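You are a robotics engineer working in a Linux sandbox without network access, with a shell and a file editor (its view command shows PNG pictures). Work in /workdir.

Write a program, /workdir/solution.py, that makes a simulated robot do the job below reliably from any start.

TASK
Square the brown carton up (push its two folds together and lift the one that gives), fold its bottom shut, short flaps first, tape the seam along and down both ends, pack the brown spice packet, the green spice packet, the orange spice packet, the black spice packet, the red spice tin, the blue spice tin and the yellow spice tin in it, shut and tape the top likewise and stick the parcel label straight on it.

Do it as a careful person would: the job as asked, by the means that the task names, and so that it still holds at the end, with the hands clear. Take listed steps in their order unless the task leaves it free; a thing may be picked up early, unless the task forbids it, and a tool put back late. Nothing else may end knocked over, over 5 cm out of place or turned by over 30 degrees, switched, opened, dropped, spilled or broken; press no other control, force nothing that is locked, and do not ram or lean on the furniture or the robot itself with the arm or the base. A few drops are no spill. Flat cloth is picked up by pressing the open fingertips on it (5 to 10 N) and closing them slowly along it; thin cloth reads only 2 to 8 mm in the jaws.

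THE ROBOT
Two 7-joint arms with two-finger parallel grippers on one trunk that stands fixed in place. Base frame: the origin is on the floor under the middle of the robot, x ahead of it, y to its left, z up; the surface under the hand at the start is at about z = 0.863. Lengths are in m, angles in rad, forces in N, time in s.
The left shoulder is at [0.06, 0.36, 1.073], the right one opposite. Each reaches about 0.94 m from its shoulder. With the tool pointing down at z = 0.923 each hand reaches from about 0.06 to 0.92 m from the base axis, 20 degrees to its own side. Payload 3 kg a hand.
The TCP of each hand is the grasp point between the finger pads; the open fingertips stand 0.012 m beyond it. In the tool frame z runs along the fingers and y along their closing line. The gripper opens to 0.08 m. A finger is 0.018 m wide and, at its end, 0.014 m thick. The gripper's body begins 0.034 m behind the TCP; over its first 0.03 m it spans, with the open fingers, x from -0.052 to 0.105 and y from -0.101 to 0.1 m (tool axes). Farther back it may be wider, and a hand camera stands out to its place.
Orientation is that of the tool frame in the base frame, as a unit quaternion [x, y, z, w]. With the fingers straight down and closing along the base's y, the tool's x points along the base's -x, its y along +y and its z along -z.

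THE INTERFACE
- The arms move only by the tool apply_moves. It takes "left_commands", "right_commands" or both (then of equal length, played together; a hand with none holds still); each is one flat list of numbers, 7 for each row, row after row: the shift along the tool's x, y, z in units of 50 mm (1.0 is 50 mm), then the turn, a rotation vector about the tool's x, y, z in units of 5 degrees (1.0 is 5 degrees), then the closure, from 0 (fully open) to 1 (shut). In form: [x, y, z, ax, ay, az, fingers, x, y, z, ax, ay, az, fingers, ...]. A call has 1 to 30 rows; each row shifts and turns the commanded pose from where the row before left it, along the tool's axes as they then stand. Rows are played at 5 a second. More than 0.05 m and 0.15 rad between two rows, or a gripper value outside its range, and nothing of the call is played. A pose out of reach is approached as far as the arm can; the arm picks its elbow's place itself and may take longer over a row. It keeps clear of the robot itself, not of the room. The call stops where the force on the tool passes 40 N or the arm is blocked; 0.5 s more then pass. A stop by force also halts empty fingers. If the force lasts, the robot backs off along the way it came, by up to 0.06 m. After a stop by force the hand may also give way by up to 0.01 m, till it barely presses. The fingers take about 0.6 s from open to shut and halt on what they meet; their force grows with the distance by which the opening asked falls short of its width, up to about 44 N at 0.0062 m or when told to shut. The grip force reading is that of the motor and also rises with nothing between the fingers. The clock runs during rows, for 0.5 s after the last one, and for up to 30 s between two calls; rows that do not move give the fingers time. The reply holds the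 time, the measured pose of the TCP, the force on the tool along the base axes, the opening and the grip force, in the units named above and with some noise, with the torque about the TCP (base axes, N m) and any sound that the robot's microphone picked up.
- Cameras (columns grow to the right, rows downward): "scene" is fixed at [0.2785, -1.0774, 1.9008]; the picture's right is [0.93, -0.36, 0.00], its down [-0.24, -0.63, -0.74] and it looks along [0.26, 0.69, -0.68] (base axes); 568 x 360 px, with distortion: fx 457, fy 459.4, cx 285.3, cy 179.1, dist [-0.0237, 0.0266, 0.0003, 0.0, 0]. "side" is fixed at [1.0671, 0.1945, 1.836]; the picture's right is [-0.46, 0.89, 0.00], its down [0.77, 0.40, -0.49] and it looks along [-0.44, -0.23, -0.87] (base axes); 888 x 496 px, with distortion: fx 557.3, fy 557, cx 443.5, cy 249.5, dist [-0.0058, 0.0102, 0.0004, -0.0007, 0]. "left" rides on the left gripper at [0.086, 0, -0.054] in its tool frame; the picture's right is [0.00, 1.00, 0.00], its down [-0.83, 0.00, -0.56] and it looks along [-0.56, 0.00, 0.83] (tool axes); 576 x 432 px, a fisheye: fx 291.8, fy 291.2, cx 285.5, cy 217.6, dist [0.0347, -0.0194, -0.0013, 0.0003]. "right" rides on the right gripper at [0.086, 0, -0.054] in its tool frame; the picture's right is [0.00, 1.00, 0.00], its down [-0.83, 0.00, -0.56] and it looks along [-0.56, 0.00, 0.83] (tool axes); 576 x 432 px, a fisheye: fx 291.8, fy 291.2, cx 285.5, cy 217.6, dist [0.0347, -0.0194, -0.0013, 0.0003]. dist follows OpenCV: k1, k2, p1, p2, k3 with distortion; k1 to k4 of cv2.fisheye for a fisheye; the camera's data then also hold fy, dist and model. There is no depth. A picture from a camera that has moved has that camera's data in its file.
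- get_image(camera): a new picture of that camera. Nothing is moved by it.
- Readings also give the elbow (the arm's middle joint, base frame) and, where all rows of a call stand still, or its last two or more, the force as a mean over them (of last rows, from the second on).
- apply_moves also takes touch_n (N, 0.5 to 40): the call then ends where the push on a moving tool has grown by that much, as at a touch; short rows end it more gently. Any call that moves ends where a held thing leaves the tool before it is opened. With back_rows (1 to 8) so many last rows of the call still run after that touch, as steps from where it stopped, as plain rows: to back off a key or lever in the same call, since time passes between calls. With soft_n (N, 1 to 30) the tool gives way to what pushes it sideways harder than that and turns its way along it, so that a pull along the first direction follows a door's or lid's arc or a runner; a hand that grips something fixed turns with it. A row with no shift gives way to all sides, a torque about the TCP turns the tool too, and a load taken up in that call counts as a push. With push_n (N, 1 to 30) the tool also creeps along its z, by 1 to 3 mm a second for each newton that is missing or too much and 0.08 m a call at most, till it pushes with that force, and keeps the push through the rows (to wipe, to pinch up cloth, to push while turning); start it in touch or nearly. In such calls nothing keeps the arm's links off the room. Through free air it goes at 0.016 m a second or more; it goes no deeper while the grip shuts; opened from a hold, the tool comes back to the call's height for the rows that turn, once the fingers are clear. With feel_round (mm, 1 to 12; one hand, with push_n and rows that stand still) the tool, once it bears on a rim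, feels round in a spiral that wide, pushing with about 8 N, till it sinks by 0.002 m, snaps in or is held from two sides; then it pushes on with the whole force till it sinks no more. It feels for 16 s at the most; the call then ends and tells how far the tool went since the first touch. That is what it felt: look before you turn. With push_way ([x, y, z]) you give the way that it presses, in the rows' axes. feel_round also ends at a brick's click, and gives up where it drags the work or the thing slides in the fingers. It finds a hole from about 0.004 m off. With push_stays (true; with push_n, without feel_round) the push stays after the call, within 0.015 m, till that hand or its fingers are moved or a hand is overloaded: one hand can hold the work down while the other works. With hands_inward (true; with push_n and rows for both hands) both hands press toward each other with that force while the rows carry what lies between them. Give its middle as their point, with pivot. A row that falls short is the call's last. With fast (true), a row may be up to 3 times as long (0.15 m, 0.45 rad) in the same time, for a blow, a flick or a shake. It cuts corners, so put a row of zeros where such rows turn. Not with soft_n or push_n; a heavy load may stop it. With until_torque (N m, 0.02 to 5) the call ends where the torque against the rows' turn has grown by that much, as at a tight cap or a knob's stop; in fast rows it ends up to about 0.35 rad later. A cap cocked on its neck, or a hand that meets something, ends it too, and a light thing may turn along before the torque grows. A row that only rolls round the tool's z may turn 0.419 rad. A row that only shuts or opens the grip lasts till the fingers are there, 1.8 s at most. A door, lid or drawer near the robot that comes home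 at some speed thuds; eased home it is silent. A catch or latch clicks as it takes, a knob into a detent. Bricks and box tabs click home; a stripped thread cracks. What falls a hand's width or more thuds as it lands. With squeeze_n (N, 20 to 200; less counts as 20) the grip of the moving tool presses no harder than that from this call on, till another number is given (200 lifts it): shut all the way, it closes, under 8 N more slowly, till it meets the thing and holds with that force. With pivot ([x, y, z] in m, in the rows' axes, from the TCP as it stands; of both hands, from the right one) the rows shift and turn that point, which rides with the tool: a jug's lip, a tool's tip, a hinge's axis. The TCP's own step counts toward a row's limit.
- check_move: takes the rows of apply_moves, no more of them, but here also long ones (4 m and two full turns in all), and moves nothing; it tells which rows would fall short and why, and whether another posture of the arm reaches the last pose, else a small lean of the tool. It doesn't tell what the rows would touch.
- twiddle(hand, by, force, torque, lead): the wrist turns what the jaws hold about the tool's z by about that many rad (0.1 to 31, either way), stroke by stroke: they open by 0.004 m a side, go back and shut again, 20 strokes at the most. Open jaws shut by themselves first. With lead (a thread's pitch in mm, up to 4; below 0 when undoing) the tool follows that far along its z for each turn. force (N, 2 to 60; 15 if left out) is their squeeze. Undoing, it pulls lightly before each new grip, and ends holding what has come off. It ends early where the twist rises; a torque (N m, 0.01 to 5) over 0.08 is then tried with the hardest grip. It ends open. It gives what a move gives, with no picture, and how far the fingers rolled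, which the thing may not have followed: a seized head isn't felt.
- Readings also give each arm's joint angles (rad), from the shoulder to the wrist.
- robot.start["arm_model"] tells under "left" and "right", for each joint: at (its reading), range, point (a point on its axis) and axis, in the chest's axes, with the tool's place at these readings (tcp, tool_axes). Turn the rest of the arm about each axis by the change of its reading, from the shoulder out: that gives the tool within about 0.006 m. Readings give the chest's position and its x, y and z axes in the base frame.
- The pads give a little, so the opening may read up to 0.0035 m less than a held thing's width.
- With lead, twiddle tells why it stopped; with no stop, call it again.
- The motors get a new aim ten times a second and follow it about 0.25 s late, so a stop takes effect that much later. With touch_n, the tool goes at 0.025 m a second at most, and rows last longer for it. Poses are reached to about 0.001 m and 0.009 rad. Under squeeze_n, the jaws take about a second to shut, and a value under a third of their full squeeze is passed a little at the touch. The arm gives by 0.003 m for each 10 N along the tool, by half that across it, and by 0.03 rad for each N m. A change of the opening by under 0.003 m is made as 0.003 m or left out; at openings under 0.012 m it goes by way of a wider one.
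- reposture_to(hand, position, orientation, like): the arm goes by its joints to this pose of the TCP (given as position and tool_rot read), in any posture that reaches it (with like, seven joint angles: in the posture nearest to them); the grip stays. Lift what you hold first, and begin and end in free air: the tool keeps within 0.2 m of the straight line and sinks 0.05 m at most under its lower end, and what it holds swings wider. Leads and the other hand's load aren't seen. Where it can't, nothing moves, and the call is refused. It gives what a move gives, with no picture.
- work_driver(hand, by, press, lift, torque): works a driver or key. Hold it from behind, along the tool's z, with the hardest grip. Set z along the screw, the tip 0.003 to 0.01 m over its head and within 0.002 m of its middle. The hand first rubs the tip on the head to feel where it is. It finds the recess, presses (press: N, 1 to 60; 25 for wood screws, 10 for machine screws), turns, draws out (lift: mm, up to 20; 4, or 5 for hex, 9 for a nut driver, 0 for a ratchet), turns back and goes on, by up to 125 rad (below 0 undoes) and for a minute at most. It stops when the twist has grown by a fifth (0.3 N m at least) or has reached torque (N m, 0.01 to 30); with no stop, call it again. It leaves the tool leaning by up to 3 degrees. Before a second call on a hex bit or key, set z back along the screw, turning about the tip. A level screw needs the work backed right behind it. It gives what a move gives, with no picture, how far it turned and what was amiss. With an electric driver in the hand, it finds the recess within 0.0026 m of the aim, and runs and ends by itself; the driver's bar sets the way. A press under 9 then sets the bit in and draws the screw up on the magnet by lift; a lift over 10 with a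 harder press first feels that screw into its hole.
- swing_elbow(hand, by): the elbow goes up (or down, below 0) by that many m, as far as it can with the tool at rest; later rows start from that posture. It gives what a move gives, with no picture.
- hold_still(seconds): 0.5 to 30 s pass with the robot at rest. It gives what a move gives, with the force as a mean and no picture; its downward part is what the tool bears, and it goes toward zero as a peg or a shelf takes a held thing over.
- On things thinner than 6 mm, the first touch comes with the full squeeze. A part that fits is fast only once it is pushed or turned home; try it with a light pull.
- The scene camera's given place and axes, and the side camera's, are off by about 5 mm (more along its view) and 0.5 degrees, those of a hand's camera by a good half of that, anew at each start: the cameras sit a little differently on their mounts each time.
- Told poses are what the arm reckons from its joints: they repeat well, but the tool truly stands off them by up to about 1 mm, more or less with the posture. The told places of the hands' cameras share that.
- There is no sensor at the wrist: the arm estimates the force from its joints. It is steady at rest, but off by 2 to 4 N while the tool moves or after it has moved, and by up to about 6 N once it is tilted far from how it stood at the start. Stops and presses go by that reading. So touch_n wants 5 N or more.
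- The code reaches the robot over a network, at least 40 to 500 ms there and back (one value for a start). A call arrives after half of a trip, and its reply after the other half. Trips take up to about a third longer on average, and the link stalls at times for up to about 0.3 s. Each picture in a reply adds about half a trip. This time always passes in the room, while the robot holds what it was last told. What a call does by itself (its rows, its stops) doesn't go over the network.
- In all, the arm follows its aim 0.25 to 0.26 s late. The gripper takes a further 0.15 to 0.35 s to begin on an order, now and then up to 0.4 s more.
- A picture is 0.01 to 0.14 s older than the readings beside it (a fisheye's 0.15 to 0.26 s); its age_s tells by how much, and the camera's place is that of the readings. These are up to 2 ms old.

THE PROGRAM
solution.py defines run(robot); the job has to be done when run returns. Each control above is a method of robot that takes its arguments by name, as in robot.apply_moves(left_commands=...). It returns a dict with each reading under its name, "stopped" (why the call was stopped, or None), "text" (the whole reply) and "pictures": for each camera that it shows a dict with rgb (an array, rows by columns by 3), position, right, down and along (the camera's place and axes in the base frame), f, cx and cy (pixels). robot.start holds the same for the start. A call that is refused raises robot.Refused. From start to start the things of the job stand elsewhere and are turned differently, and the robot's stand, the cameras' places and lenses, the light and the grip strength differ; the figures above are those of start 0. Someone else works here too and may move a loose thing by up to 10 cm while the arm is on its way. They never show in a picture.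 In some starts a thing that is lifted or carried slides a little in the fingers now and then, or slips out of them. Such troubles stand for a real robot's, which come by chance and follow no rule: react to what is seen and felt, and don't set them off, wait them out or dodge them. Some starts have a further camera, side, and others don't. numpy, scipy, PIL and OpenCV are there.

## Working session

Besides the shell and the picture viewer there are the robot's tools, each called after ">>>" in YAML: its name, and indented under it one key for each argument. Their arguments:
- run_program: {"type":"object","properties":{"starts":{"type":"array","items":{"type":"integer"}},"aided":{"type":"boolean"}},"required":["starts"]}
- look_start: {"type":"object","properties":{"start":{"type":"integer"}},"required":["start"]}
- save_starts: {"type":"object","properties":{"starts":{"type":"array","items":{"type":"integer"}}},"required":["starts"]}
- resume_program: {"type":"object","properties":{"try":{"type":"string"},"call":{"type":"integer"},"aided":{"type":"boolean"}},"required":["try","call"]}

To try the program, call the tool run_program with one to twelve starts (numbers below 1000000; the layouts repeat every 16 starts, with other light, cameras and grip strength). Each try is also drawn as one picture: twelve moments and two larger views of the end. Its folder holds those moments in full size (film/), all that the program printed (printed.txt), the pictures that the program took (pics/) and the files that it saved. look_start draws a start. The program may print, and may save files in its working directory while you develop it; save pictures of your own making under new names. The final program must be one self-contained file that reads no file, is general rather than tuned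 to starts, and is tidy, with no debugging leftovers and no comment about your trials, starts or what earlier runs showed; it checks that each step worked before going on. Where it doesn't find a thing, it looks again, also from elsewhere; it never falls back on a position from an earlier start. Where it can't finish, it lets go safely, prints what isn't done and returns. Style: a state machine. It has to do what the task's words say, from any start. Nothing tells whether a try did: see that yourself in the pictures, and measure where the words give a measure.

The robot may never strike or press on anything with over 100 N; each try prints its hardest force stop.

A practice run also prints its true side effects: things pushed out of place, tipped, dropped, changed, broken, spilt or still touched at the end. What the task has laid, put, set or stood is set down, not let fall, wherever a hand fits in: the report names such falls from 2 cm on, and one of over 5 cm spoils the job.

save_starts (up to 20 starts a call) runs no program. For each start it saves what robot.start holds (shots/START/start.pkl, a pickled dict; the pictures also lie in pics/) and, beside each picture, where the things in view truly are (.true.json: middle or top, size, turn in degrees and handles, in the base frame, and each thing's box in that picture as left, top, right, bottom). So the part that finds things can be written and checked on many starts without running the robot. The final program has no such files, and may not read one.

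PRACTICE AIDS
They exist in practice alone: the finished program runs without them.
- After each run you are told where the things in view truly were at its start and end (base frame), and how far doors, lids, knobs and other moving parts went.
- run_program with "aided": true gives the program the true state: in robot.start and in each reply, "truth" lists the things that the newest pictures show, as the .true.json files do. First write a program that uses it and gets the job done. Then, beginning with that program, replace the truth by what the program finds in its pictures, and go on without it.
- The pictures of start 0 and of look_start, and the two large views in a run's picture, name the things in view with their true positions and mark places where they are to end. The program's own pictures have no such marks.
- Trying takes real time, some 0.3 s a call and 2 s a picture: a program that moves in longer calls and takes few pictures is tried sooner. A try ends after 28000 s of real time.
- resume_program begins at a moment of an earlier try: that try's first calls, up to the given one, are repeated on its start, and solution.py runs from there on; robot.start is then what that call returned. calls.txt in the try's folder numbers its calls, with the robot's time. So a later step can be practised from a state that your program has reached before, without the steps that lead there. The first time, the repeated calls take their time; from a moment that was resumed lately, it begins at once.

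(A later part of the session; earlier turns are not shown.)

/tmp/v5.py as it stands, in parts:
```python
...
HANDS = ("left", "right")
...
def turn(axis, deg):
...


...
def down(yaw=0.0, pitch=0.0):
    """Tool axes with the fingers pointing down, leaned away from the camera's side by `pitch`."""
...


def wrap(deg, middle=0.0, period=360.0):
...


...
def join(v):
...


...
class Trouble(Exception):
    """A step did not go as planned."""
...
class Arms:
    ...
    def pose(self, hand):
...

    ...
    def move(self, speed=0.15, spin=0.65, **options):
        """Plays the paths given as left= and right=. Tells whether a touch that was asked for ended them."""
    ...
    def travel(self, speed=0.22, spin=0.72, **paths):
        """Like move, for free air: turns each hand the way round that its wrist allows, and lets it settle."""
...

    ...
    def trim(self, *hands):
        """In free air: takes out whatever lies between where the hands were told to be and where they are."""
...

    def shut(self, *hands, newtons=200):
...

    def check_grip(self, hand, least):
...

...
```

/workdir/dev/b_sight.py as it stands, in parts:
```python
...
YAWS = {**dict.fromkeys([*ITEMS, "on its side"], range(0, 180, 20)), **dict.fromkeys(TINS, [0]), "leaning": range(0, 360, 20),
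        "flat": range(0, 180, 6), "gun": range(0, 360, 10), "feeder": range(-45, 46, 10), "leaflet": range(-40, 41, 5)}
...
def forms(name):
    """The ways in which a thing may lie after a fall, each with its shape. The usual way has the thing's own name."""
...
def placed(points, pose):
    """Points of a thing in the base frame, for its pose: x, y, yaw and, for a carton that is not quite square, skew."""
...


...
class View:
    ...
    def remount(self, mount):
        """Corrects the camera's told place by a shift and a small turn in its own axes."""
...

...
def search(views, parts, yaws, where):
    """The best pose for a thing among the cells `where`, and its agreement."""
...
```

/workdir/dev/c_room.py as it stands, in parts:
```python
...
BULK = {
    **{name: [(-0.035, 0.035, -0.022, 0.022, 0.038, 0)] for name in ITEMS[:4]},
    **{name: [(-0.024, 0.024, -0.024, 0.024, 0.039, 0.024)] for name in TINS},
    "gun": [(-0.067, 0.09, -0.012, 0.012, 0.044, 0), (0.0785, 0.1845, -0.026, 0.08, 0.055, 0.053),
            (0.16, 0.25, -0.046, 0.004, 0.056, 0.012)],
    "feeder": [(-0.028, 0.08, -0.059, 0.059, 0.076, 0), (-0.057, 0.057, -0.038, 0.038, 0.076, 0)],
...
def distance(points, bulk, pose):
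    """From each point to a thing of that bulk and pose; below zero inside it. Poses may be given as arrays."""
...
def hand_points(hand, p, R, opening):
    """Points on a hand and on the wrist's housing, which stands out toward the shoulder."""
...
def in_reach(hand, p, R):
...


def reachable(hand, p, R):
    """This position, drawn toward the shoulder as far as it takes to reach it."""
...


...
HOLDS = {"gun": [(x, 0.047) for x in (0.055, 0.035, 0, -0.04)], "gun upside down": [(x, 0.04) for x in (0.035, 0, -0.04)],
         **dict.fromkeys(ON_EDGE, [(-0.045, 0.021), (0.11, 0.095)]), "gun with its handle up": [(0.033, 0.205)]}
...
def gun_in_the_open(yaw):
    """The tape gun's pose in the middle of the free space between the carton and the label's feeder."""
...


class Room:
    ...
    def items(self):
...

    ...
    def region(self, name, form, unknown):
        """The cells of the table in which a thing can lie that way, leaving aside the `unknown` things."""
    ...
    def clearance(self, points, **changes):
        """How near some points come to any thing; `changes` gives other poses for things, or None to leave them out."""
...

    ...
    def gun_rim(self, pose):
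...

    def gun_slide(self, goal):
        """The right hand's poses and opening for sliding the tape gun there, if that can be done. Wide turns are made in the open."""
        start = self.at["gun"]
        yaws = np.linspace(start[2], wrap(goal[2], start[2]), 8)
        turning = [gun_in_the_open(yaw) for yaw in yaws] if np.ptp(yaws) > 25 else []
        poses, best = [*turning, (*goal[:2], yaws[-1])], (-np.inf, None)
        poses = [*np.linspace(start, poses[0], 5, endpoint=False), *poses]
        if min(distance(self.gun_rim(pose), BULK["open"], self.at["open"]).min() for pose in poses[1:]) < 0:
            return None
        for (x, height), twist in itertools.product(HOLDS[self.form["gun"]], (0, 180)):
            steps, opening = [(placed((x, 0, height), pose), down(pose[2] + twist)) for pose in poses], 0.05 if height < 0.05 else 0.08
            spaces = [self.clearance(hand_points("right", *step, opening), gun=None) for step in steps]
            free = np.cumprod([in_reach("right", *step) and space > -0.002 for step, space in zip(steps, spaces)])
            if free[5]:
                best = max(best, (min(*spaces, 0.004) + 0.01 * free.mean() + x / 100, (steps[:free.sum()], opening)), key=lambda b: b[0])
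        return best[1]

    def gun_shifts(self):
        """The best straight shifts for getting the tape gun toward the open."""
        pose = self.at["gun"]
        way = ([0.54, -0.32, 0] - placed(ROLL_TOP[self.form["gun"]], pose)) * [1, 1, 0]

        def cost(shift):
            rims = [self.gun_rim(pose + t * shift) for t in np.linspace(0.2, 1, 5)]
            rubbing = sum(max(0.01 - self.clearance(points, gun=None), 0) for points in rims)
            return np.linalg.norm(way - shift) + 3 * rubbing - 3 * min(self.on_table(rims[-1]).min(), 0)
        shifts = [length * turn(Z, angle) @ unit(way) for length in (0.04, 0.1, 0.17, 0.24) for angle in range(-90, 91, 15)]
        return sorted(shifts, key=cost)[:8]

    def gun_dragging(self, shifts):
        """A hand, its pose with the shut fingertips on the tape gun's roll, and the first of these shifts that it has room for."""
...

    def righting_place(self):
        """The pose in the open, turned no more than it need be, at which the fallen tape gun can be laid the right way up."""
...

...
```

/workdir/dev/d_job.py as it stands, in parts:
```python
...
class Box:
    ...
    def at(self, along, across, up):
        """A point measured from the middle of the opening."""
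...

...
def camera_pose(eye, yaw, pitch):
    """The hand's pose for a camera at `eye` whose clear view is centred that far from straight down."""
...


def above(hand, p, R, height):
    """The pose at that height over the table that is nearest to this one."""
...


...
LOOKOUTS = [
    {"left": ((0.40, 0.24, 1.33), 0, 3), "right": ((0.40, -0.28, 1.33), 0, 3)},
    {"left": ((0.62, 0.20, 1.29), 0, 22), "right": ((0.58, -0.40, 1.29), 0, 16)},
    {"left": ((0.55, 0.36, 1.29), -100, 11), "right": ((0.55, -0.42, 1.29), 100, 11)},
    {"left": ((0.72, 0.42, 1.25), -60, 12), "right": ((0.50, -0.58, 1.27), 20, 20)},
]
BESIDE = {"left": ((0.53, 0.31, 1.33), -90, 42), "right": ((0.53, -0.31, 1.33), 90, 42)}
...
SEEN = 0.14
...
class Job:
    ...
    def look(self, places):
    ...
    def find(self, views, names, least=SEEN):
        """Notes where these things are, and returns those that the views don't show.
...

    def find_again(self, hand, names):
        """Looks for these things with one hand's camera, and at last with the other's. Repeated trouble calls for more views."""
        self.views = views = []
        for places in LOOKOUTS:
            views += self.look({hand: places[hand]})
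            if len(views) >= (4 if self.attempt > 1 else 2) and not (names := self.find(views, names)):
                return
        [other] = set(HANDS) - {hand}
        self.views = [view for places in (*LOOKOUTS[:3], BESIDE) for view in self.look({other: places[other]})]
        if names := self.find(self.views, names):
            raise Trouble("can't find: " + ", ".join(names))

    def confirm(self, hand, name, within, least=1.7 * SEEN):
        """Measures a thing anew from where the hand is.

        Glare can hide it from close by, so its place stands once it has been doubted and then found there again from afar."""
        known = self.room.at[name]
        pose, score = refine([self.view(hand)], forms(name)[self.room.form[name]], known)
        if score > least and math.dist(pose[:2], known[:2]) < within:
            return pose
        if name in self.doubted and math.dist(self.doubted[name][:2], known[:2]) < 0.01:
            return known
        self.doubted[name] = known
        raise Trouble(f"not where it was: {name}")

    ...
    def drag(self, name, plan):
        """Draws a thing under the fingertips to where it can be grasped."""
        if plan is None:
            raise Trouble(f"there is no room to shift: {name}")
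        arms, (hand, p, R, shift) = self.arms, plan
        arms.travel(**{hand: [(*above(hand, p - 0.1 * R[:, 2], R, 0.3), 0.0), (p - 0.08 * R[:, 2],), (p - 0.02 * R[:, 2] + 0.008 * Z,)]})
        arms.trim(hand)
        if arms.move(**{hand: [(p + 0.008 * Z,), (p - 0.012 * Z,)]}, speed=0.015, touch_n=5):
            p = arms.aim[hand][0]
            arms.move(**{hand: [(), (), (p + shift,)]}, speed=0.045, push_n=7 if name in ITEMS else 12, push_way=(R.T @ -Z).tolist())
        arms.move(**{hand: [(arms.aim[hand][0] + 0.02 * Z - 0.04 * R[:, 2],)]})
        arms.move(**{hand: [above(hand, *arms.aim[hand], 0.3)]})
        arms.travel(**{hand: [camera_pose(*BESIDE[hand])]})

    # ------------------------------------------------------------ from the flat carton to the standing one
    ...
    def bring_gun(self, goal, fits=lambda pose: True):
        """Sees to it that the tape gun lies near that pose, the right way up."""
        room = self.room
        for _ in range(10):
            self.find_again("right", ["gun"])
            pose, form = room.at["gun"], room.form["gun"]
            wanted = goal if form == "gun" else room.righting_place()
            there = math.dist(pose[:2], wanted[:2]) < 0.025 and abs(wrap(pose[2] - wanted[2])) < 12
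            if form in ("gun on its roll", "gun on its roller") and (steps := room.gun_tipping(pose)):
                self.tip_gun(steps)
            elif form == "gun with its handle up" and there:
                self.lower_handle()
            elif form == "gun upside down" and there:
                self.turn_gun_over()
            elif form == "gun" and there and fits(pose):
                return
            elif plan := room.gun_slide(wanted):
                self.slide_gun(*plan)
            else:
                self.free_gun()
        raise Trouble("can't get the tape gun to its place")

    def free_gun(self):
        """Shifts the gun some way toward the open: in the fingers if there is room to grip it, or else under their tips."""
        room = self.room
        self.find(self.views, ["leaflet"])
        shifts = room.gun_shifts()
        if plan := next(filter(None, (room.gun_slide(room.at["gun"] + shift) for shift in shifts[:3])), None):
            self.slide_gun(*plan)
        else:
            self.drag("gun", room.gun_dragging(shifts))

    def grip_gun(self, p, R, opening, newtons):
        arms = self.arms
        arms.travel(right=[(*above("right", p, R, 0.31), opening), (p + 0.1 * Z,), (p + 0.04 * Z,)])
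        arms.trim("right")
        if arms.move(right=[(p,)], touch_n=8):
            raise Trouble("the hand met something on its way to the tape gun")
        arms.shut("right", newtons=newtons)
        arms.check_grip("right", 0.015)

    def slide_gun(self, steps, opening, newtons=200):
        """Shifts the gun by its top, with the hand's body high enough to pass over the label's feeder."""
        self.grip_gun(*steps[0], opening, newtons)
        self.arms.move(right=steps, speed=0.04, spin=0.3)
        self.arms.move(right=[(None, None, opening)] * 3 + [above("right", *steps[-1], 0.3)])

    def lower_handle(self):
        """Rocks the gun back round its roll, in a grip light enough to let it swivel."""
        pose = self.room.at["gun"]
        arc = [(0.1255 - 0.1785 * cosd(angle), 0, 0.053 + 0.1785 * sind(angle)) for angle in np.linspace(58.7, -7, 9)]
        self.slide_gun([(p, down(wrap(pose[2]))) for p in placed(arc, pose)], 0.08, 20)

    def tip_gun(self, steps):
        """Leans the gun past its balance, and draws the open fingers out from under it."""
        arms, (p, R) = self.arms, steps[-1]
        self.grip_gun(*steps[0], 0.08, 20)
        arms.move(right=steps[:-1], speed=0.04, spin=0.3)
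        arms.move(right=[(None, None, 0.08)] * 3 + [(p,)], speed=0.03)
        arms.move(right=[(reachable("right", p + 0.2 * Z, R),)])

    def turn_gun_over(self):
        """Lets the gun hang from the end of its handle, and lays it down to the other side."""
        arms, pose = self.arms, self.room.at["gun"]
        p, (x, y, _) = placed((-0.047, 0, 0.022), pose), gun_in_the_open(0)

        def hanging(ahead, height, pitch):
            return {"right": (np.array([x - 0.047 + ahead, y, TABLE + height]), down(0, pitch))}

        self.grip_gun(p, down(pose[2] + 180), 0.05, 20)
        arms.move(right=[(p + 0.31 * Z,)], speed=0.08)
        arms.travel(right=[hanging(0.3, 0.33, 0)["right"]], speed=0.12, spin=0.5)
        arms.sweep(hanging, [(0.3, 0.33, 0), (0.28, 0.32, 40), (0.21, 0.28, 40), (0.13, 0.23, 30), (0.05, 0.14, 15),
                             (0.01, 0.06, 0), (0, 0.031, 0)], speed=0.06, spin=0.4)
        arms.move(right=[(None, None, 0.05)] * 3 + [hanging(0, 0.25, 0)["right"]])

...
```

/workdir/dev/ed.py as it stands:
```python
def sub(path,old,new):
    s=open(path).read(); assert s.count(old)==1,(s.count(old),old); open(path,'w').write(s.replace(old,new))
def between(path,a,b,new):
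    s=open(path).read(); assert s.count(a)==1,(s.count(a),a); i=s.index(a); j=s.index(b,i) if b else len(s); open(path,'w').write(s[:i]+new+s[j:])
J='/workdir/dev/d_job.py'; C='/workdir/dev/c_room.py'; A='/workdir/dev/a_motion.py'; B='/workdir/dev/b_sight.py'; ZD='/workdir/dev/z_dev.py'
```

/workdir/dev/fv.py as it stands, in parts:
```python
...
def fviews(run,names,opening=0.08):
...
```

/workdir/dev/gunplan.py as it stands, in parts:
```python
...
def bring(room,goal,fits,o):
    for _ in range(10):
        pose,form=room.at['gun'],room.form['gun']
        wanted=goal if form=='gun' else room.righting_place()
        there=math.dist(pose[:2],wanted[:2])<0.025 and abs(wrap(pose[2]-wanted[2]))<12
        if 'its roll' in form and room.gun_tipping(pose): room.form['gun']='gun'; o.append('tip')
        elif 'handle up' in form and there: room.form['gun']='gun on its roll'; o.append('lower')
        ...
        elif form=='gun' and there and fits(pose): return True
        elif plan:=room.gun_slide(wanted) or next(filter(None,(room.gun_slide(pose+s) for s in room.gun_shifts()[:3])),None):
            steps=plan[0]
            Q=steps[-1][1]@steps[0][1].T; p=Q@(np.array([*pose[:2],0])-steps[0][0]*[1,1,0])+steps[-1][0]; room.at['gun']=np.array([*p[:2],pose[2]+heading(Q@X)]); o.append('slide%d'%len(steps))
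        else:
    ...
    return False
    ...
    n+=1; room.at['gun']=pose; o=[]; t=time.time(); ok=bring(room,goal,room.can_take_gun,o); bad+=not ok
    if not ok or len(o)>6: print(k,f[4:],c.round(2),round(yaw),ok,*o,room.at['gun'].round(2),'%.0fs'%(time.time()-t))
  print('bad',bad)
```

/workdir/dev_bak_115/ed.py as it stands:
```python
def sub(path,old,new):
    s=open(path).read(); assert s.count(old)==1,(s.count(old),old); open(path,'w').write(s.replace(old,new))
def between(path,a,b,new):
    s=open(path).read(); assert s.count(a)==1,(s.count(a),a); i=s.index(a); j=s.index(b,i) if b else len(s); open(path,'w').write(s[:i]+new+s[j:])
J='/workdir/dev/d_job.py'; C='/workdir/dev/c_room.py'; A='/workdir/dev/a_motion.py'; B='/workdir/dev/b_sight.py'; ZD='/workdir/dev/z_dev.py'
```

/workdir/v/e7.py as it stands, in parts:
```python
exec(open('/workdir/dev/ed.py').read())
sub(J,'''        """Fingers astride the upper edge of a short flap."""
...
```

```bash
cd /workdir && python3 - <<'E'
exec(open('dev/ed.py').read())
between(J,'    def find_again(self, hand, names):','    def confirm(','''    def find_again(self, hand, names, least=SEEN):
        """Looks for these things with one hand's camera, and with the other's too unless they show that clearly.

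        Repeated trouble calls for more views."""
        self.views = views = []
        for places in LOOKOUTS:
            views += self.look({hand: places[hand]})
            if len(views) >= (4 if self.attempt > 1 else 2) and not (names := self.find(views, names, least)):
                return
        [other] = set(HANDS) - {hand}
        views += [view for places in (*LOOKOUTS[:3], BESIDE) for view in self.look({other: places[other]})]
        if names := self.find(views, names):
            raise Trouble("can't find: " + ", ".join(names))

''')
sub(J,'self.find_again("right", ["gun"])','self.find_again("right", ["gun"], 2 * SEEN)')
sub(J,'''        arms.travel(**{hand: [camera_pose(*BESIDE[hand])]})
''','')
between(J,'    def free_gun(self):','    def lower_handle(','''    def free_gun(self):
        """Shifts the gun some way toward the open: in the fingers if a hand has room to grip it, or else under their tips."""
        room = self.room
        self.find(self.views, ["leaflet"])
        shifts = room.gun_shifts()
        plans = (room.gun_slide(room.at["gun"] + shift, hand) for shift in shifts[:4] for hand in ("right", "left"))
        if plan := next(filter(None, plans), None):
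            self.slide_gun(*plan)
        else:
            self.drag("gun", room.gun_dragging(shifts))
        self.arms.travel(left=[camera_pose(*BESIDE["left"])])

    def grip_gun(self, hand, p, R, opening, newtons):
        arms = self.arms
        arms.travel(**{hand: [(*above(hand, p, R, 0.31), opening), (reachable(hand, p + 0.1 * Z, R),), (p + 0.04 * Z,)]})
        arms.trim(hand)
        if arms.move(**{hand: [(p,)]}, touch_n=8):
            raise Trouble("the hand met something on its way to the tape gun")
        arms.shut(hand, newtons=newtons)
        arms.check_grip(hand, 0.015)

    def slide_gun(self, hand, steps, opening, newtons=200):
        """Shifts the gun by its top, with the hand's body high enough to pass over the label's feeder."""
        arms, (p, R) = self.arms, steps[-1]
        self.grip_gun(hand, *steps[0], opening, newtons)
        arms.move(**{hand: steps}, speed=0.04, spin=0.3)
        arms.move(**{hand: [(None, None, opening)] * 3 + [(p + 0.04 * Z,), above(hand, p, R, 0.3)]})

''')
sub(J,'self.slide_gun([(p, down(wrap(pose[2]))) for p in placed(arc, pose)], 0.08, 20)','self.slide_gun("right", [(p, down(pose[2])) for p in placed(arc, pose)], 0.08, 20)')
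sub(J,'self.grip_gun(*steps[0], 0.08, 20)','self.grip_gun("right", *steps[0], 0.08, 20)')
sub(J,'self.grip_gun(p, down(pose[2] + 180), 0.05, 20)','self.grip_gun("right", p, down(pose[2] + 180), 0.05, 20)')
between(C,'    def gun_slide(self, goal):','    def gun_shifts(','''    def gun_slide(self, goal, hand="right"):
        """The hand, its poses and its opening for sliding the tape gun there, if that can be done. Wide turns are made in the open."""
        start = self.at["gun"]
        yaws = np.linspace(start[2], wrap(goal[2], start[2]), 8)
        turning = [gun_in_the_open(yaw) for yaw in yaws] if np.ptp(yaws) > 25 else []
        poses, best = [*turning, (*goal[:2], yaws[-1])], (-np.inf, None)
        poses = [*np.linspace(start, poses[0], 5, endpoint=False), *poses]
        if min(distance(self.gun_rim(pose), BULK["open"], self.at["open"]).min() for pose in poses[1:]) < 0:
            return None
        for (x, height), twist, pitch, roll in itertools.product(HOLDS[self.form["gun"]], (0, 180), (0, 25, -25), (0, 12, -12)):
            steps = [(placed((x, 0, height), pose), down(pose[2] + twist, pitch) @ turn(X, roll)) for pose in poses]
            opening = 0.05 if height < 0.05 else 0.08
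            spaces = [self.clearance(hand_points(hand, *step, opening), gun=None) for step in steps]
            free = np.cumprod([in_reach(hand, p, R) and space > -0.002 and (hand == "right" or p[1] > -0.15)
                               for (p, R), space in zip(steps, spaces)])
            merit = min(*spaces, 0.004) + 0.01 * free.mean() + x / 100 - (abs(pitch) + 2 * abs(roll)) / 100
            if free[5] and merit > best[0]:
                best = merit, (hand, steps[:free.sum()], opening)
        return best[1]

''')
G='/workdir/dev/gunplan.py'
sub(G,"(room.gun_slide(pose+s) for s in room.gun_shifts()[:3])","(room.gun_slide(pose+s,h) for s in room.gun_shifts()[:4] for h in ('right','left'))")
sub(G,"steps=plan[0]\n","steps=plan[1]; o.append(plan[0][0]+'%.0f'%np.degrees(np.arccos(-steps[0][1][2,2])))\n")
sub(G,"len(o)>6","len(o)>9")
E
cat > /tmp/t2.py <<'E'
exec(open('/workdir/dev/fv.py').read()); exec(open('/tmp/st.txt').read())
class Rb: start={h+k:v for h in HANDS for k,v in (('_opening',0.08),('_position',[0,0,0]),('_tool_rot',[0,1,0,0]))}
job=restored(Rb); room=job.room; room.at['open']=np.array([0.539,0.02,176.]); job.lifted={'gun'}
for f,p in (('gun on its roll',(0.935,0.165,235.5)),('gun on its roll',(0.814,0.145,245.6)),('gun with its handle up',(0.766,0.032,239.4)),('gun on its roll',(0.863,0.257,249.6)),('gun',(0.734,0.234,263.7))):
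    room.at['gun']=np.array(p); room.form['gun']=f; shifts=room.gun_shifts()
    plan=room.gun_slide(room.righting_place()) or next(filter(None,(room.gun_slide(room.at['gun']+s,h) for s in shifts[:4] for h in ('right','left'))),None)
    print(f,p,plan and (plan[0],plan[1][0][0].round(2),plan[1][-1][0].round(2),plan[1][0][1][:,2].round(2)),np.round(shifts[:4],2)[:,:2].tolist(),flush=True)
vs=fviews('121_start110',['552_right','554_right','557_right','559_right','561_left','549_left'])
for v in vs: v.remount(job.mounts[v.hand]); v.screen=room.at['open']
fits=[(f[4:] or 'flat',*search(vs,p,YAWS['gun'],room.region('gun',f,['gun']))) for f,p in forms('gun').items()]
print(' | '.join('%s %.2f (%.2f %.2f %.0f)'%(f[-9:],sc,*p) for f,p,sc in sorted(fits,key=lambda f:-f[2])[:3]),flush=True)
E
(timeout 500 python3 /tmp/t2.py > /tmp/o0 2>&1 & timeout 500 python3 -u dev/gunplan.py 100 > /tmp/g2.txt 2>&1; wait); cat /tmp/o0; cut -c1-170 /tmp/g2.txt
```

```text
gun on its roll (0.935, 0.165, 235.5) None [[-0.2, -0.14], [-0.15, -0.18], [-0.14, -0.1], [-0.09, -0.03]]
gun on its roll (0.814, 0.145, 245.6) ('right', array([0.77, 0.04, 0.96]), array([ 0.76, -0.2 ,  0.96]), array([-0.02,  0.46, -0.89])) [[-0.13, -0.2], [-0.07, -0.23], [-0.01, -0.24], [-0.09, -0.14]]
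gun with its handle up (0.766, 0.032, 239.4) ('right', array([0.75, 0.  , 1.07]), array([ 0.62, -0.2 ,  1.07]), array([ 0.22,  0.36, -0.91])) [[-0.13, -0.2], [-0.08, -0.23], [-0.09, -0.14], [-0.05, -0.16]]
gun on its roll (0.863, 0.257, 249.6) ('left', array([0.82, 0.15, 0.96]), array([ 0.78, -0.01,  0.96]), array([ 0.05, -0.46, -0.89])) [[-0.12, -0.21], [-0.07, -0.23], [-0.09, -0.15], [-0.05, -0.16]]
gun (0.734, 0.234, 263.7) ('left', array([0.73, 0.23, 0.91]), array([0.79, 0.07, 0.91]), array([ 0.,  0., -1.])) [[0.02, -0.24], [0.05, -0.16], [0.01, -0.17], [0.08, -0.23]]
Traceback (most recent call last):
  File "/tmp/t2.py", line 10, in <module>
    fits=[(f[4:] or 'flat',*search(vs,p,YAWS['gun'],room.region('gun',f,['gun']))) for f,p in forms('gun').items()]
                            ~~~~~~^^^^^^^^^^^^^^^^^^^^^^^^^^^^^^^^^^^^^^^^^^^^^^^
  File "<string>", line 462, in search
TypeError: 'tuple' object is not callable
/workdir/dev/gunplan.py:17: RuntimeWarning: invalid value encountered in arccos
  steps=plan[1]; o.append(plan[0][0]+'%.0f'%np.degrees(np.arccos(-steps[0][1][2,2])))
bad 0
```

```bash
cd /workdir && sed -i 's/    plan=room/    pl=room/; s/print(f,p,plan and (plan\[0\],plan\[1\]\[0\]\[0\].round(2),plan\[1\]\[-1\]\[0\].round(2),plan\[1\]\[0\]\[1\]\[:,2\].round(2)),.*$/pass/' /tmp/t2.py && timeout 400 python3 /tmp/t2.py; sed -i 's/print(name,job.room.at\["gun"\].round(3).tolist(),job.room.form\["gun"\],len(job.views),job.views\[0\].hand)/print(name,[x for x in a[:1] if isinstance(x,str)],job.room.at["gun"].round(3).tolist(),job.room.form["gun"],len(job.views))/' /tmp/probe2.txt; cat dev/[a-y]_*.py /tmp/st.txt /tmp/probe2.txt > solution.py
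```

```text
flat 0.31 (0.73 0.23 264) | side down 0.28 (0.74 0.21 263) |  its roll 0.23 (0.73 0.22 249)
```

>>> resume_program:
  try: "121_start110"
  call: 549

```text
start 110: the program ran to its end; ended at 2647 s after 280 calls; force stops 0; side effects: none; picture: runs/124_start110/film.png
truly, at the start (base frame, m): brown carton middle [0.636, -0.056, 0.865], turned -80.0 degrees; spice packet middle [0.773, 0.138, 0.882], turned 167.0 degrees; brown carton inside top [0.593, -0.064, 0.951], turned -80.0 degrees; spice packet middle [0.828, 0.215, 0.882], turned 14.0 degrees; spice packet middle [0.415, 0.107, 0.882], turned 137.0 degrees; spice packet middle [0.704, 0.316, 0.882], turned -113.0 degrees; spice tin middle [0.676, 0.222, 0.882], turned -61.0 degrees; spice tin middle [0.581, 0.179, 0.882], turned -94.0 degrees; spice tin middle [0.561, 0.303, 0.882], turned -105.0 degrees; parcel label middle [0.676, -0.613, 0.938], turned -89.0 degrees; brown carton back wall middle [0.666, -0.223, 0.875], turned to 178.0 degrees (shut 90.0, open 0.0); brown carton back bottom flap middle [0.574, -0.24, 0.875], turned to 0.0 degrees (shut 90.0, open 0.0); brown carton right wall middle [0.672, -0.258, 0.868], turned to 2.0 degrees (shut 90.0, open 0.0); brown carton back top flap middle [0.758, -0.207, 0.875], turned to 0.0 degrees (shut 90.0, open 0.0); brown carton right bottom flap middle [0.584, -0.274, 0.868], turned to -0.0 degrees (shut 90.0, open 0.0); brown carton left wall middle [0.63, -0.022, 0.872], turned to 2.0 degrees (shut 90.0, open 0.0)
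truly, at the end (base frame, m): brown carton middle [0.528, -0.065, 0.915], turned 176.0 degrees; spice tin middle [0.444, -0.004, 0.89], turned -129.0 degrees; spice tin middle [0.536, -0.008, 0.886], turned -141.0 degrees; parcel label middle [0.53, -0.017, 0.968], turned -95.0 degrees; red tape gun middle [0.777, -0.459, 0.892], turned -3.0 degrees; brown carton back top flap middle [0.537, 0.065, 0.966], turned to 90.2 degrees (shut 90.0, open 0.0); label feeder middle [0.702, -0.613, 0.9], turned -89.0 degrees; brown carton right top flap middle [0.455, 0.027, 0.962], turned to 90.0 degrees (shut 90.0, open 0.0); brown carton left top flap middle [0.612, 0.015, 0.962], turned to 90.0 degrees (shut 90.0, open 0.0); brown carton back wall middle [0.54, 0.108, 0.915], turned to 90.4 degrees (shut 90.0, open 0.0); brown carton front top flap middle [0.531, -0.022, 0.966], turned to 90.2 degrees (shut 90.0, open 0.0)
truly, parts that move: brown carton back wall turns from 90 (shut) to 0 (open) degrees: 178 at the start, 90.4 to 178 on the way, 90.4 at the end; brown carton back bottom flap turns from 90 (shut) to 0 (open) degrees: 0 at the start, 0 to 0 on the way, 0 at the end; brown carton right wall turns from 90 (shut) to 0 (open) degrees: 2 at the start, 2 to 89.6 on the way, 89.6 at the end; brown carton back top flap turns from 90 (shut) to 0 (open) degrees: 0 at the start, 0 to 90.3 on the way, 90.2 at the end; brown carton right bottom flap turns from 90 (shut) to 0 (open) degrees: -0 at the start, -0 to 89.7 on the way, 89.7 at the end; brown carton left wall turns from 90 (shut) to 0 (open) degrees: 2 at the start, 2 to 89.6 on the way, 89.6 at the end; brown carton front top flap turns from 90 (shut) to 0 (open) degrees: 52.8 at the start, 52.8 to 90.3 on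 the way, 90.2 at the end; brown carton right top flap turns from 90 (shut) to 0 (open) degrees: 87.8 at the start, 87.8 to 90 on the way, 90 at the end
drag ['gun'] [0.906, 0.177, 245.934] gun on its roll 8
drag ['gun'] [0.905, 0.198, 248.042] gun on its roll 8
drag ['gun'] [0.907, 0.219, 248.583] gun on its roll 8
drag ['gun'] [0.911, 0.245, 250.909] gun on its roll 8
slide_gun ['left'] [0.808, 0.207, 262.328] gun 8
slide_gun ['right'] [0.785, -0.032, 262.438] gun 2
slide_gun ['right'] [0.618, -0.207, 262.353] gun 2
take_gun [] [0.681, -0.431, -3.142] gun 2
tape: the held thing has slipped out
take_gun [] [0.67, -0.439, -4.669] gun 2
slide_gun ['right'] [0.671, -0.44, -5.026] gun 2
```

```bash
cd /workdir && cat dev/[a-y]_*.py > final_v5.py && cp final_v5.py solution.py && cp -r dev dev_bak_125 && awk 'length>140{print FILENAME": "FNR}' solution.py; python3 -m pyflakes solution.py 2>&1 | head; python3 -c "import solution" && wc -l solution.py && diff final_v4.py final_v5.py | grep '^>' | grep -n '#\|"""'
```

```text
python3.13: No module named pyflakes
1874 solution.py
2:>     """The tape gun standing on its edge at that pitch, with the roll's hub at that height and to the left (1) or right (-1)."""
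6:> # A shadow can draw a peak of the coarse search aside, so the fine search tries these places round it.
10:> # For each way that the gun may lie: places along it, and heights, at which it can be gripped and slid.
14:>         """For an item that can't be grasped: a hand, its pose with the fingertips on the item, and a shift after which it can be."""
18:>         """The hand, its poses and its opening for sliding the tape gun there, if that can be done. Wide turns are made in the open."""
29:>         """The best straight shifts for getting the tape gun toward the open."""
40:>         """A hand, its pose with the shut fingertips on the tape gun's roll, and the first of these shifts that it has room for."""
48:>         """Looks for these things with one hand's camera, and with the other's too unless they show that clearly.
50:>         Repeated trouble calls for more views."""
69:>         """Shifts the gun some way toward the open: in the fingers if a hand has room to grip it, or else under their tips."""
88:>         """Shifts the gun by its top, with the hand's body high enough to pass over the label's feeder."""
94:>         """Rocks the gun back round its roll, in a grip light enough to let it swivel."""
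101:>         """Whether the hand's camera sees past the end of the red handle, which fills the top of its picture in a proper grip."""
107:>         """Lays the gun where it was taken from. One that has slid in the fingers would trail, so it is laid down in the open."""
```

>>> run_program:
  starts: [113,114,115,116,117,118,119,120,121,122,123,124]

```text
start 113: the program ran to its end; ended at 1474 s after 571 calls; force stops 0; side effects: none; picture: runs/125_start113/film.png
truly, at the start (base frame, m): brown carton middle [0.629, -0.116, 0.865], turned -58.0 degrees; spice packet middle [0.874, 0.287, 0.882], turned -166.0 degrees; brown carton inside top [0.591, -0.14, 0.951], turned -58.0 degrees; spice packet middle [0.425, 0.051, 0.882], turned 24.0 degrees; spice packet middle [0.657, 0.184, 0.882], turned -171.0 degrees; spice packet middle [0.781, 0.154, 0.882], turned -98.0 degrees; spice tin middle [0.608, 0.086, 0.882], turned -100.0 degrees; spice tin middle [0.618, 0.306, 0.882], turned 50.0 degrees; spice tin middle [0.467, 0.267, 0.882], turned -22.0 degrees; parcel label middle [0.767, -0.65, 0.938], turned -81.0 degrees; brown carton front bottom flap middle [0.549, -0.166, 0.865], turned to 0.0 degrees (shut 90.0, open 0.0); brown carton left bottom flap middle [0.534, -0.134, 0.872], turned to 0.0 degrees (shut 90.0, open 0.0); brown carton back bottom flap middle [0.639, -0.31, 0.875], turned to 0.0 degrees (shut 90.0, open 0.0); brown carton left wall middle [0.61, -0.087, 0.872], turned to 2.0 degrees (shut 90.0, open 0.0); brown carton right bottom flap middle [0.661, -0.338, 0.868], turned to -0.0 degrees (shut 90.0, open 0.0); brown carton back wall middle [0.719, -0.261, 0.875], turned to 178.0 degrees (shut 90.0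, open 0.0)
truly, at the end (base frame, m): brown carton middle [0.532, -0.067, 0.915], turned 175.0 degrees; spice packet middle [0.633, 0.055, 0.889], turned 95.0 degrees; brown carton inside top [0.538, 0.02, 0.871], turned 175.0 degrees; spice packet middle [0.45, 0.07, 0.889], turned -105.0 degrees; spice packet middle [0.493, 0.062, 0.889], turned 75.0 degrees; spice packet middle [0.557, 0.056, 0.887], turned 86.0 degrees; spice tin middle [0.626, -0.018, 0.89], turned -151.0 degrees; spice tin middle [0.449, -0.003, 0.89], turned -16.0 degrees; spice tin middle [0.539, -0.006, 0.886], turned -134.0 degrees; parcel label middle [0.531, -0.02, 0.968], turned -94.0 degrees; red tape gun middle [0.559, -0.502, 0.892], turned 3.0 degrees; brown carton back top flap middle [0.541, 0.063, 0.966], turned to 90.2 degrees (shut 90.0, open 0.0); brown carton right top flap middle [0.46, 0.026, 0.962], turned to 90.0 degrees (shut 90.0, open 0.0); brown carton left top flap middle [0.617, 0.014, 0.962], turned to 90.0 degrees (shut 90.0, open 0.0); brown carton back wall middle [0.545, 0.107, 0.915], turned to 90.2 degrees (shut 90.0, open 0.0); brown carton front top flap middle [0.535, -0.024, 0.966], turned to 90.2 degrees (shut 90.0, open 0.0)
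truly, parts that move: brown carton front bottom flap turns from 90 (shut) to 0 (open) degrees: 0 at the start, 0 to 90.3 on the way, 90 at the end; brown carton left bottom flap turns from 90 (shut) to 0 (open) degrees: 0 at the start, -0.1 to 120.6 on the way, 89.7 at the end; brown carton back bottom flap turns from 90 (shut) to 0 (open) degrees: 0 at the start, -1.2 to 90.3 on the way, 90 at the end; brown carton left wall turns from 90 (shut) to 0 (open) degrees: 2 at the start, 2 to 132 on the way, 89.8 at the end; brown carton right bottom flap turns from 90 (shut) to 0 (open) degrees: -0 at the start, -0.8 to 121 on the way, 89.7 at the end; brown carton back wall turns from 90 (shut) to 0 (open) degrees: 178 at the start, 48 to 178 on the way, 90.2 at the end; brown carton right top flap turns from 90 (shut) to 0 (open) degrees: -0 at the start, -0.3 to 122.5 on the way, 90 at the end; brown carton back top flap turns from 90 (shut) to 0 (open) degrees: 0 at the start, 0 to 90.3 on the way, 90.2 at the end
pack: the held thing has slipped out
pack: the held thing has slipped out
pack: the held thing has slipped out

start 114: the program ran to its end; ended at 2123 s after 854 calls; force stops 0; side effects: none; picture: runs/125_start114/film.png
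truly, at the start (base frame, m): brown carton middle [0.689, -0.019, 0.865], turned -90.0 degrees; spice packet middle [0.726, 0.163, 0.882], turned -81.0 degrees; brown carton inside top [0.644, -0.019, 0.951], turned -90.0 degrees; spice packet middle [0.905, 0.152, 0.882], turned -33.0 degrees; spice packet middle [0.818, 0.232, 0.882], turned -5.0 degrees; spice packet middle [0.631, 0.358, 0.882], turned -154.0 degrees; spice tin middle [0.589, 0.224, 0.882], turned 125.0 degrees; spice tin middle [0.443, 0.212, 0.882], turned -155.0 degrees; spice tin middle [0.667, 0.278, 0.882], turned -15.0 degrees; parcel label middle [0.746, -0.591, 0.938], turned -89.0 degrees; brown carton back bottom flap middle [0.596, -0.19, 0.875], turned to 0.0 degrees (shut 90.0, open 0.0); brown carton right bottom flap middle [0.601, -0.225, 0.868], turned to -0.0 degrees (shut 90.0, open 0.0); brown carton back wall middle [0.69, -0.189, 0.875], turned to 178.0 degrees (shut 90.0, open 0.0); brown carton front bottom flap middle [0.595, -0.02, 0.865], turned to 0.0 degrees (shut 90.0, open 0.0); brown carton right wall middle [0.69, -0.224, 0.868], turned to 2.0 degrees (shut 90.0, open 0.0); brown carton left bottom flap middle [0.598, 0.015, 0.872], turned to 0.0 degrees (shut 90.0, open 0.0)
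truly, at the end (base frame, m): brown carton middle [0.535, -0.07, 0.915], turned 176.0 degrees; spice packet middle [0.635, 0.055, 0.889], turned 94.0 degrees; brown carton inside top [0.541, 0.017, 0.871], turned 176.0 degrees; spice packet middle [0.447, 0.069, 0.889], turned 82.0 degrees; spice packet middle [0.493, 0.064, 0.889], turned 83.0 degrees; spice packet middle [0.557, 0.058, 0.887], turned -94.0 degrees; spice tin middle [0.63, -0.014, 0.89], turned 98.0 degrees; spice tin middle [0.449, -0.001, 0.89], turned 165.0 degrees; spice tin middle [0.54, -0.007, 0.886], turned -60.0 degrees; parcel label middle [0.679, -0.632, 0.918], turned -165.0 degrees; brown carton back top flap middle [0.542, 0.061, 0.966], turned to 90.2 degrees (shut 90.0, open 0.0); brown carton front top flap middle [0.538, -0.027, 0.966], turned to 90.2 degrees (shut 90.0, open 0.0); brown carton right top flap middle [0.461, 0.023, 0.962], turned to 90.0 degrees (shut 90.0, open 0.0)
truly, parts that move: brown carton back bottom flap turns from 90 (shut) to 0 (open) degrees: 0 at the start, -1.1 to 90.3 on the way, 90 at the end; brown carton right bottom flap turns from 90 (shut) to 0 (open) degrees: -0 at the start, -1.4 to 118.5 on the way, 89.7 at the end; brown carton back wall turns from 90 (shut) to 0 (open) degrees: 178 at the start, 89.5 to 178 on the way, 91 at the end; brown carton front bottom flap turns from 90 (shut) to 0 (open) degrees: 0 at the start, 0 to 90.3 on the way, 90 at the end; brown carton right wall turns from 90 (shut) to 0 (open) degrees: 2 at the start, 2 to 131 on the way, 89 at the end; brown carton left bottom flap turns from 90 (shut) to 0 (open) degrees: 0 at the start, -0.5 to 120.2 on the way, 89.7 at the end; brown carton left wall turns from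 90 (shut) to 0 (open) degrees: 2 at the start, 2 to 131 on the way, 89 at the end; brown carton right top flap turns from 90 (shut) to 0 (open) degrees: -0 at the start, -0.3 to 119.6 on the way, 90 at the end
flip: the hands do not bear on the carton
pack: the held thing has slipped out
pack: the held thing has slipped out
tape: the held thing has slipped out
label: the label is not on the carton
label: not where it was: feeder
label: the label is not on the carton
label: the label is not on the carton
label: the label is not on the carton
label: the label is not on the carton
label: the label is not on the carton
label: the label is not on the carton
label: the label is not on the carton
label: the label is not on the carton
label: the label is not on the carton
label: the label is not on the carton
Not done: stick the label on straight; see that the tape gun is in its place.

start 115: the program ran to its end; ended at 1117 s after 475 calls; force stops 0; side effects: none; picture: runs/125_start115/film.png
truly, at the start (base frame, m): brown carton middle [0.559, -0.065, 0.865], turned -160.0 degrees; spice packet middle [0.725, 0.085, 0.882], turned -144.0 degrees; brown carton inside top [0.544, -0.023, 0.951], turned -160.0 degrees; spice packet middle [0.529, 0.157, 0.882], turned -87.0 degrees; spice packet middle [0.482, 0.28, 0.882], turned 118.0 degrees; spice packet middle [0.761, 0.348, 0.882], turned 143.0 degrees; spice tin middle [0.496, 0.448, 0.882], turned -153.0 degrees; spice tin middle [0.625, 0.27, 0.882], turned -81.0 degrees; spice tin middle [0.645, 0.346, 0.882], turned 117.0 degrees; parcel label middle [0.698, -0.513, 0.938], turned -82.0 degrees; brown carton left wall middle [0.592, -0.053, 0.872], turned to 2.0 degrees (shut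 90.0, open 0.0); brown carton left top flap middle [0.623, -0.137, 0.872], turned to 0.0 degrees (shut 90.0, open 0.0); brown carton front top flap middle [0.592, -0.153, 0.865], turned to 0.0 degrees (shut 90.0, open 0.0); brown carton back wall middle [0.4, -0.123, 0.875], turned to 178.0 degrees (shut 90.0, open 0.0); brown carton left bottom flap middle [0.562, 0.032, 0.872], turned to 0.0 degrees (shut 90.0, open 0.0); brown carton front bottom flap middle [0.527, 0.023, 0.865], turned to 0.0 degrees (shut 90.0, open 0.0)
truly, at the end (base frame, m): brown carton middle [0.529, -0.07, 0.915], turned 175.0 degrees; spice packet middle [0.626, 0.055, 0.889], turned 102.0 degrees; brown carton inside top [0.536, 0.017, 0.871], turned 175.0 degrees; spice packet middle [0.446, 0.067, 0.889], turned 76.0 degrees; spice packet middle [0.49, 0.062, 0.889], turned -104.0 degrees; spice tin middle [0.625, -0.017, 0.89], turned 158.0 degrees; spice tin middle [0.443, -0.007, 0.89], turned -112.0 degrees; spice tin middle [0.535, -0.013, 0.886], turned 64.0 degrees; parcel label middle [0.527, -0.024, 0.968], turned -94.0 degrees; red tape gun middle [0.608, -0.335, 0.892], turned 11.0 degrees; label feeder middle [0.724, -0.51, 0.9], turned -82.0 degrees; brown carton back top flap middle [0.537, 0.06, 0.966], turned to 90.2 degrees (shut 90.0, open 0.0); brown carton right top flap middle [0.456, 0.023, 0.962], turned to 90.0 degrees (shut 90.0, open 0.0); brown carton left top flap middle [0.613, 0.01, 0.962], turned to 90.0 degrees (shut 90.0, open 0.0); brown carton back wall middle [0.54, 0.103, 0.915], turned to 90.8 degrees (shut 90.0, open 0.0); brown carton front top flap middle [0.532, -0.027, 0.966], turned to 90.2 degrees (shut 90.0, open 0.0)
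truly, parts that move: brown carton left wall turns from 90 (shut) to 0 (open) degrees: 2 at the start, 2 to 131.2 on the way, 89.2 at the end; brown carton left top flap turns from 90 (shut) to 0 (open) degrees: 0 at the start, -1.5 to 121.1 on the way, 90 at the end; brown carton front top flap turns from 90 (shut) to 0 (open) degrees: 0 at the start, 0 to 90.3 on the way, 90.2 at the end; brown carton back wall turns from 90 (shut) to 0 (open) degrees: 178 at the start, 90.3 to 178 on the way, 90.8 at the end; brown carton left bottom flap turns from 90 (shut) to 0 (open) degrees: 0 at the start, -0.7 to 118 on the way, 89.7 at the end; brown carton front bottom flap turns from 90 (shut) to 0 (open) degrees: 0 at the start, 0 to 90.3 on the way, 90 at the end; brown carton back top flap turns from 90 (shut) to 0 (open) degrees: 0 at the start, 0 to 90.3 on the way, 90.2 at the end; brown carton right top flap turns from 90 (shut) to 0 (open) degrees: -0 at the start, -0 to 114.9 on the way, 90 at the end

start 116: the program ran to its end; ended at 1263 s after 545 calls; force stops 0; side effects: none; picture: runs/125_start116/film.png
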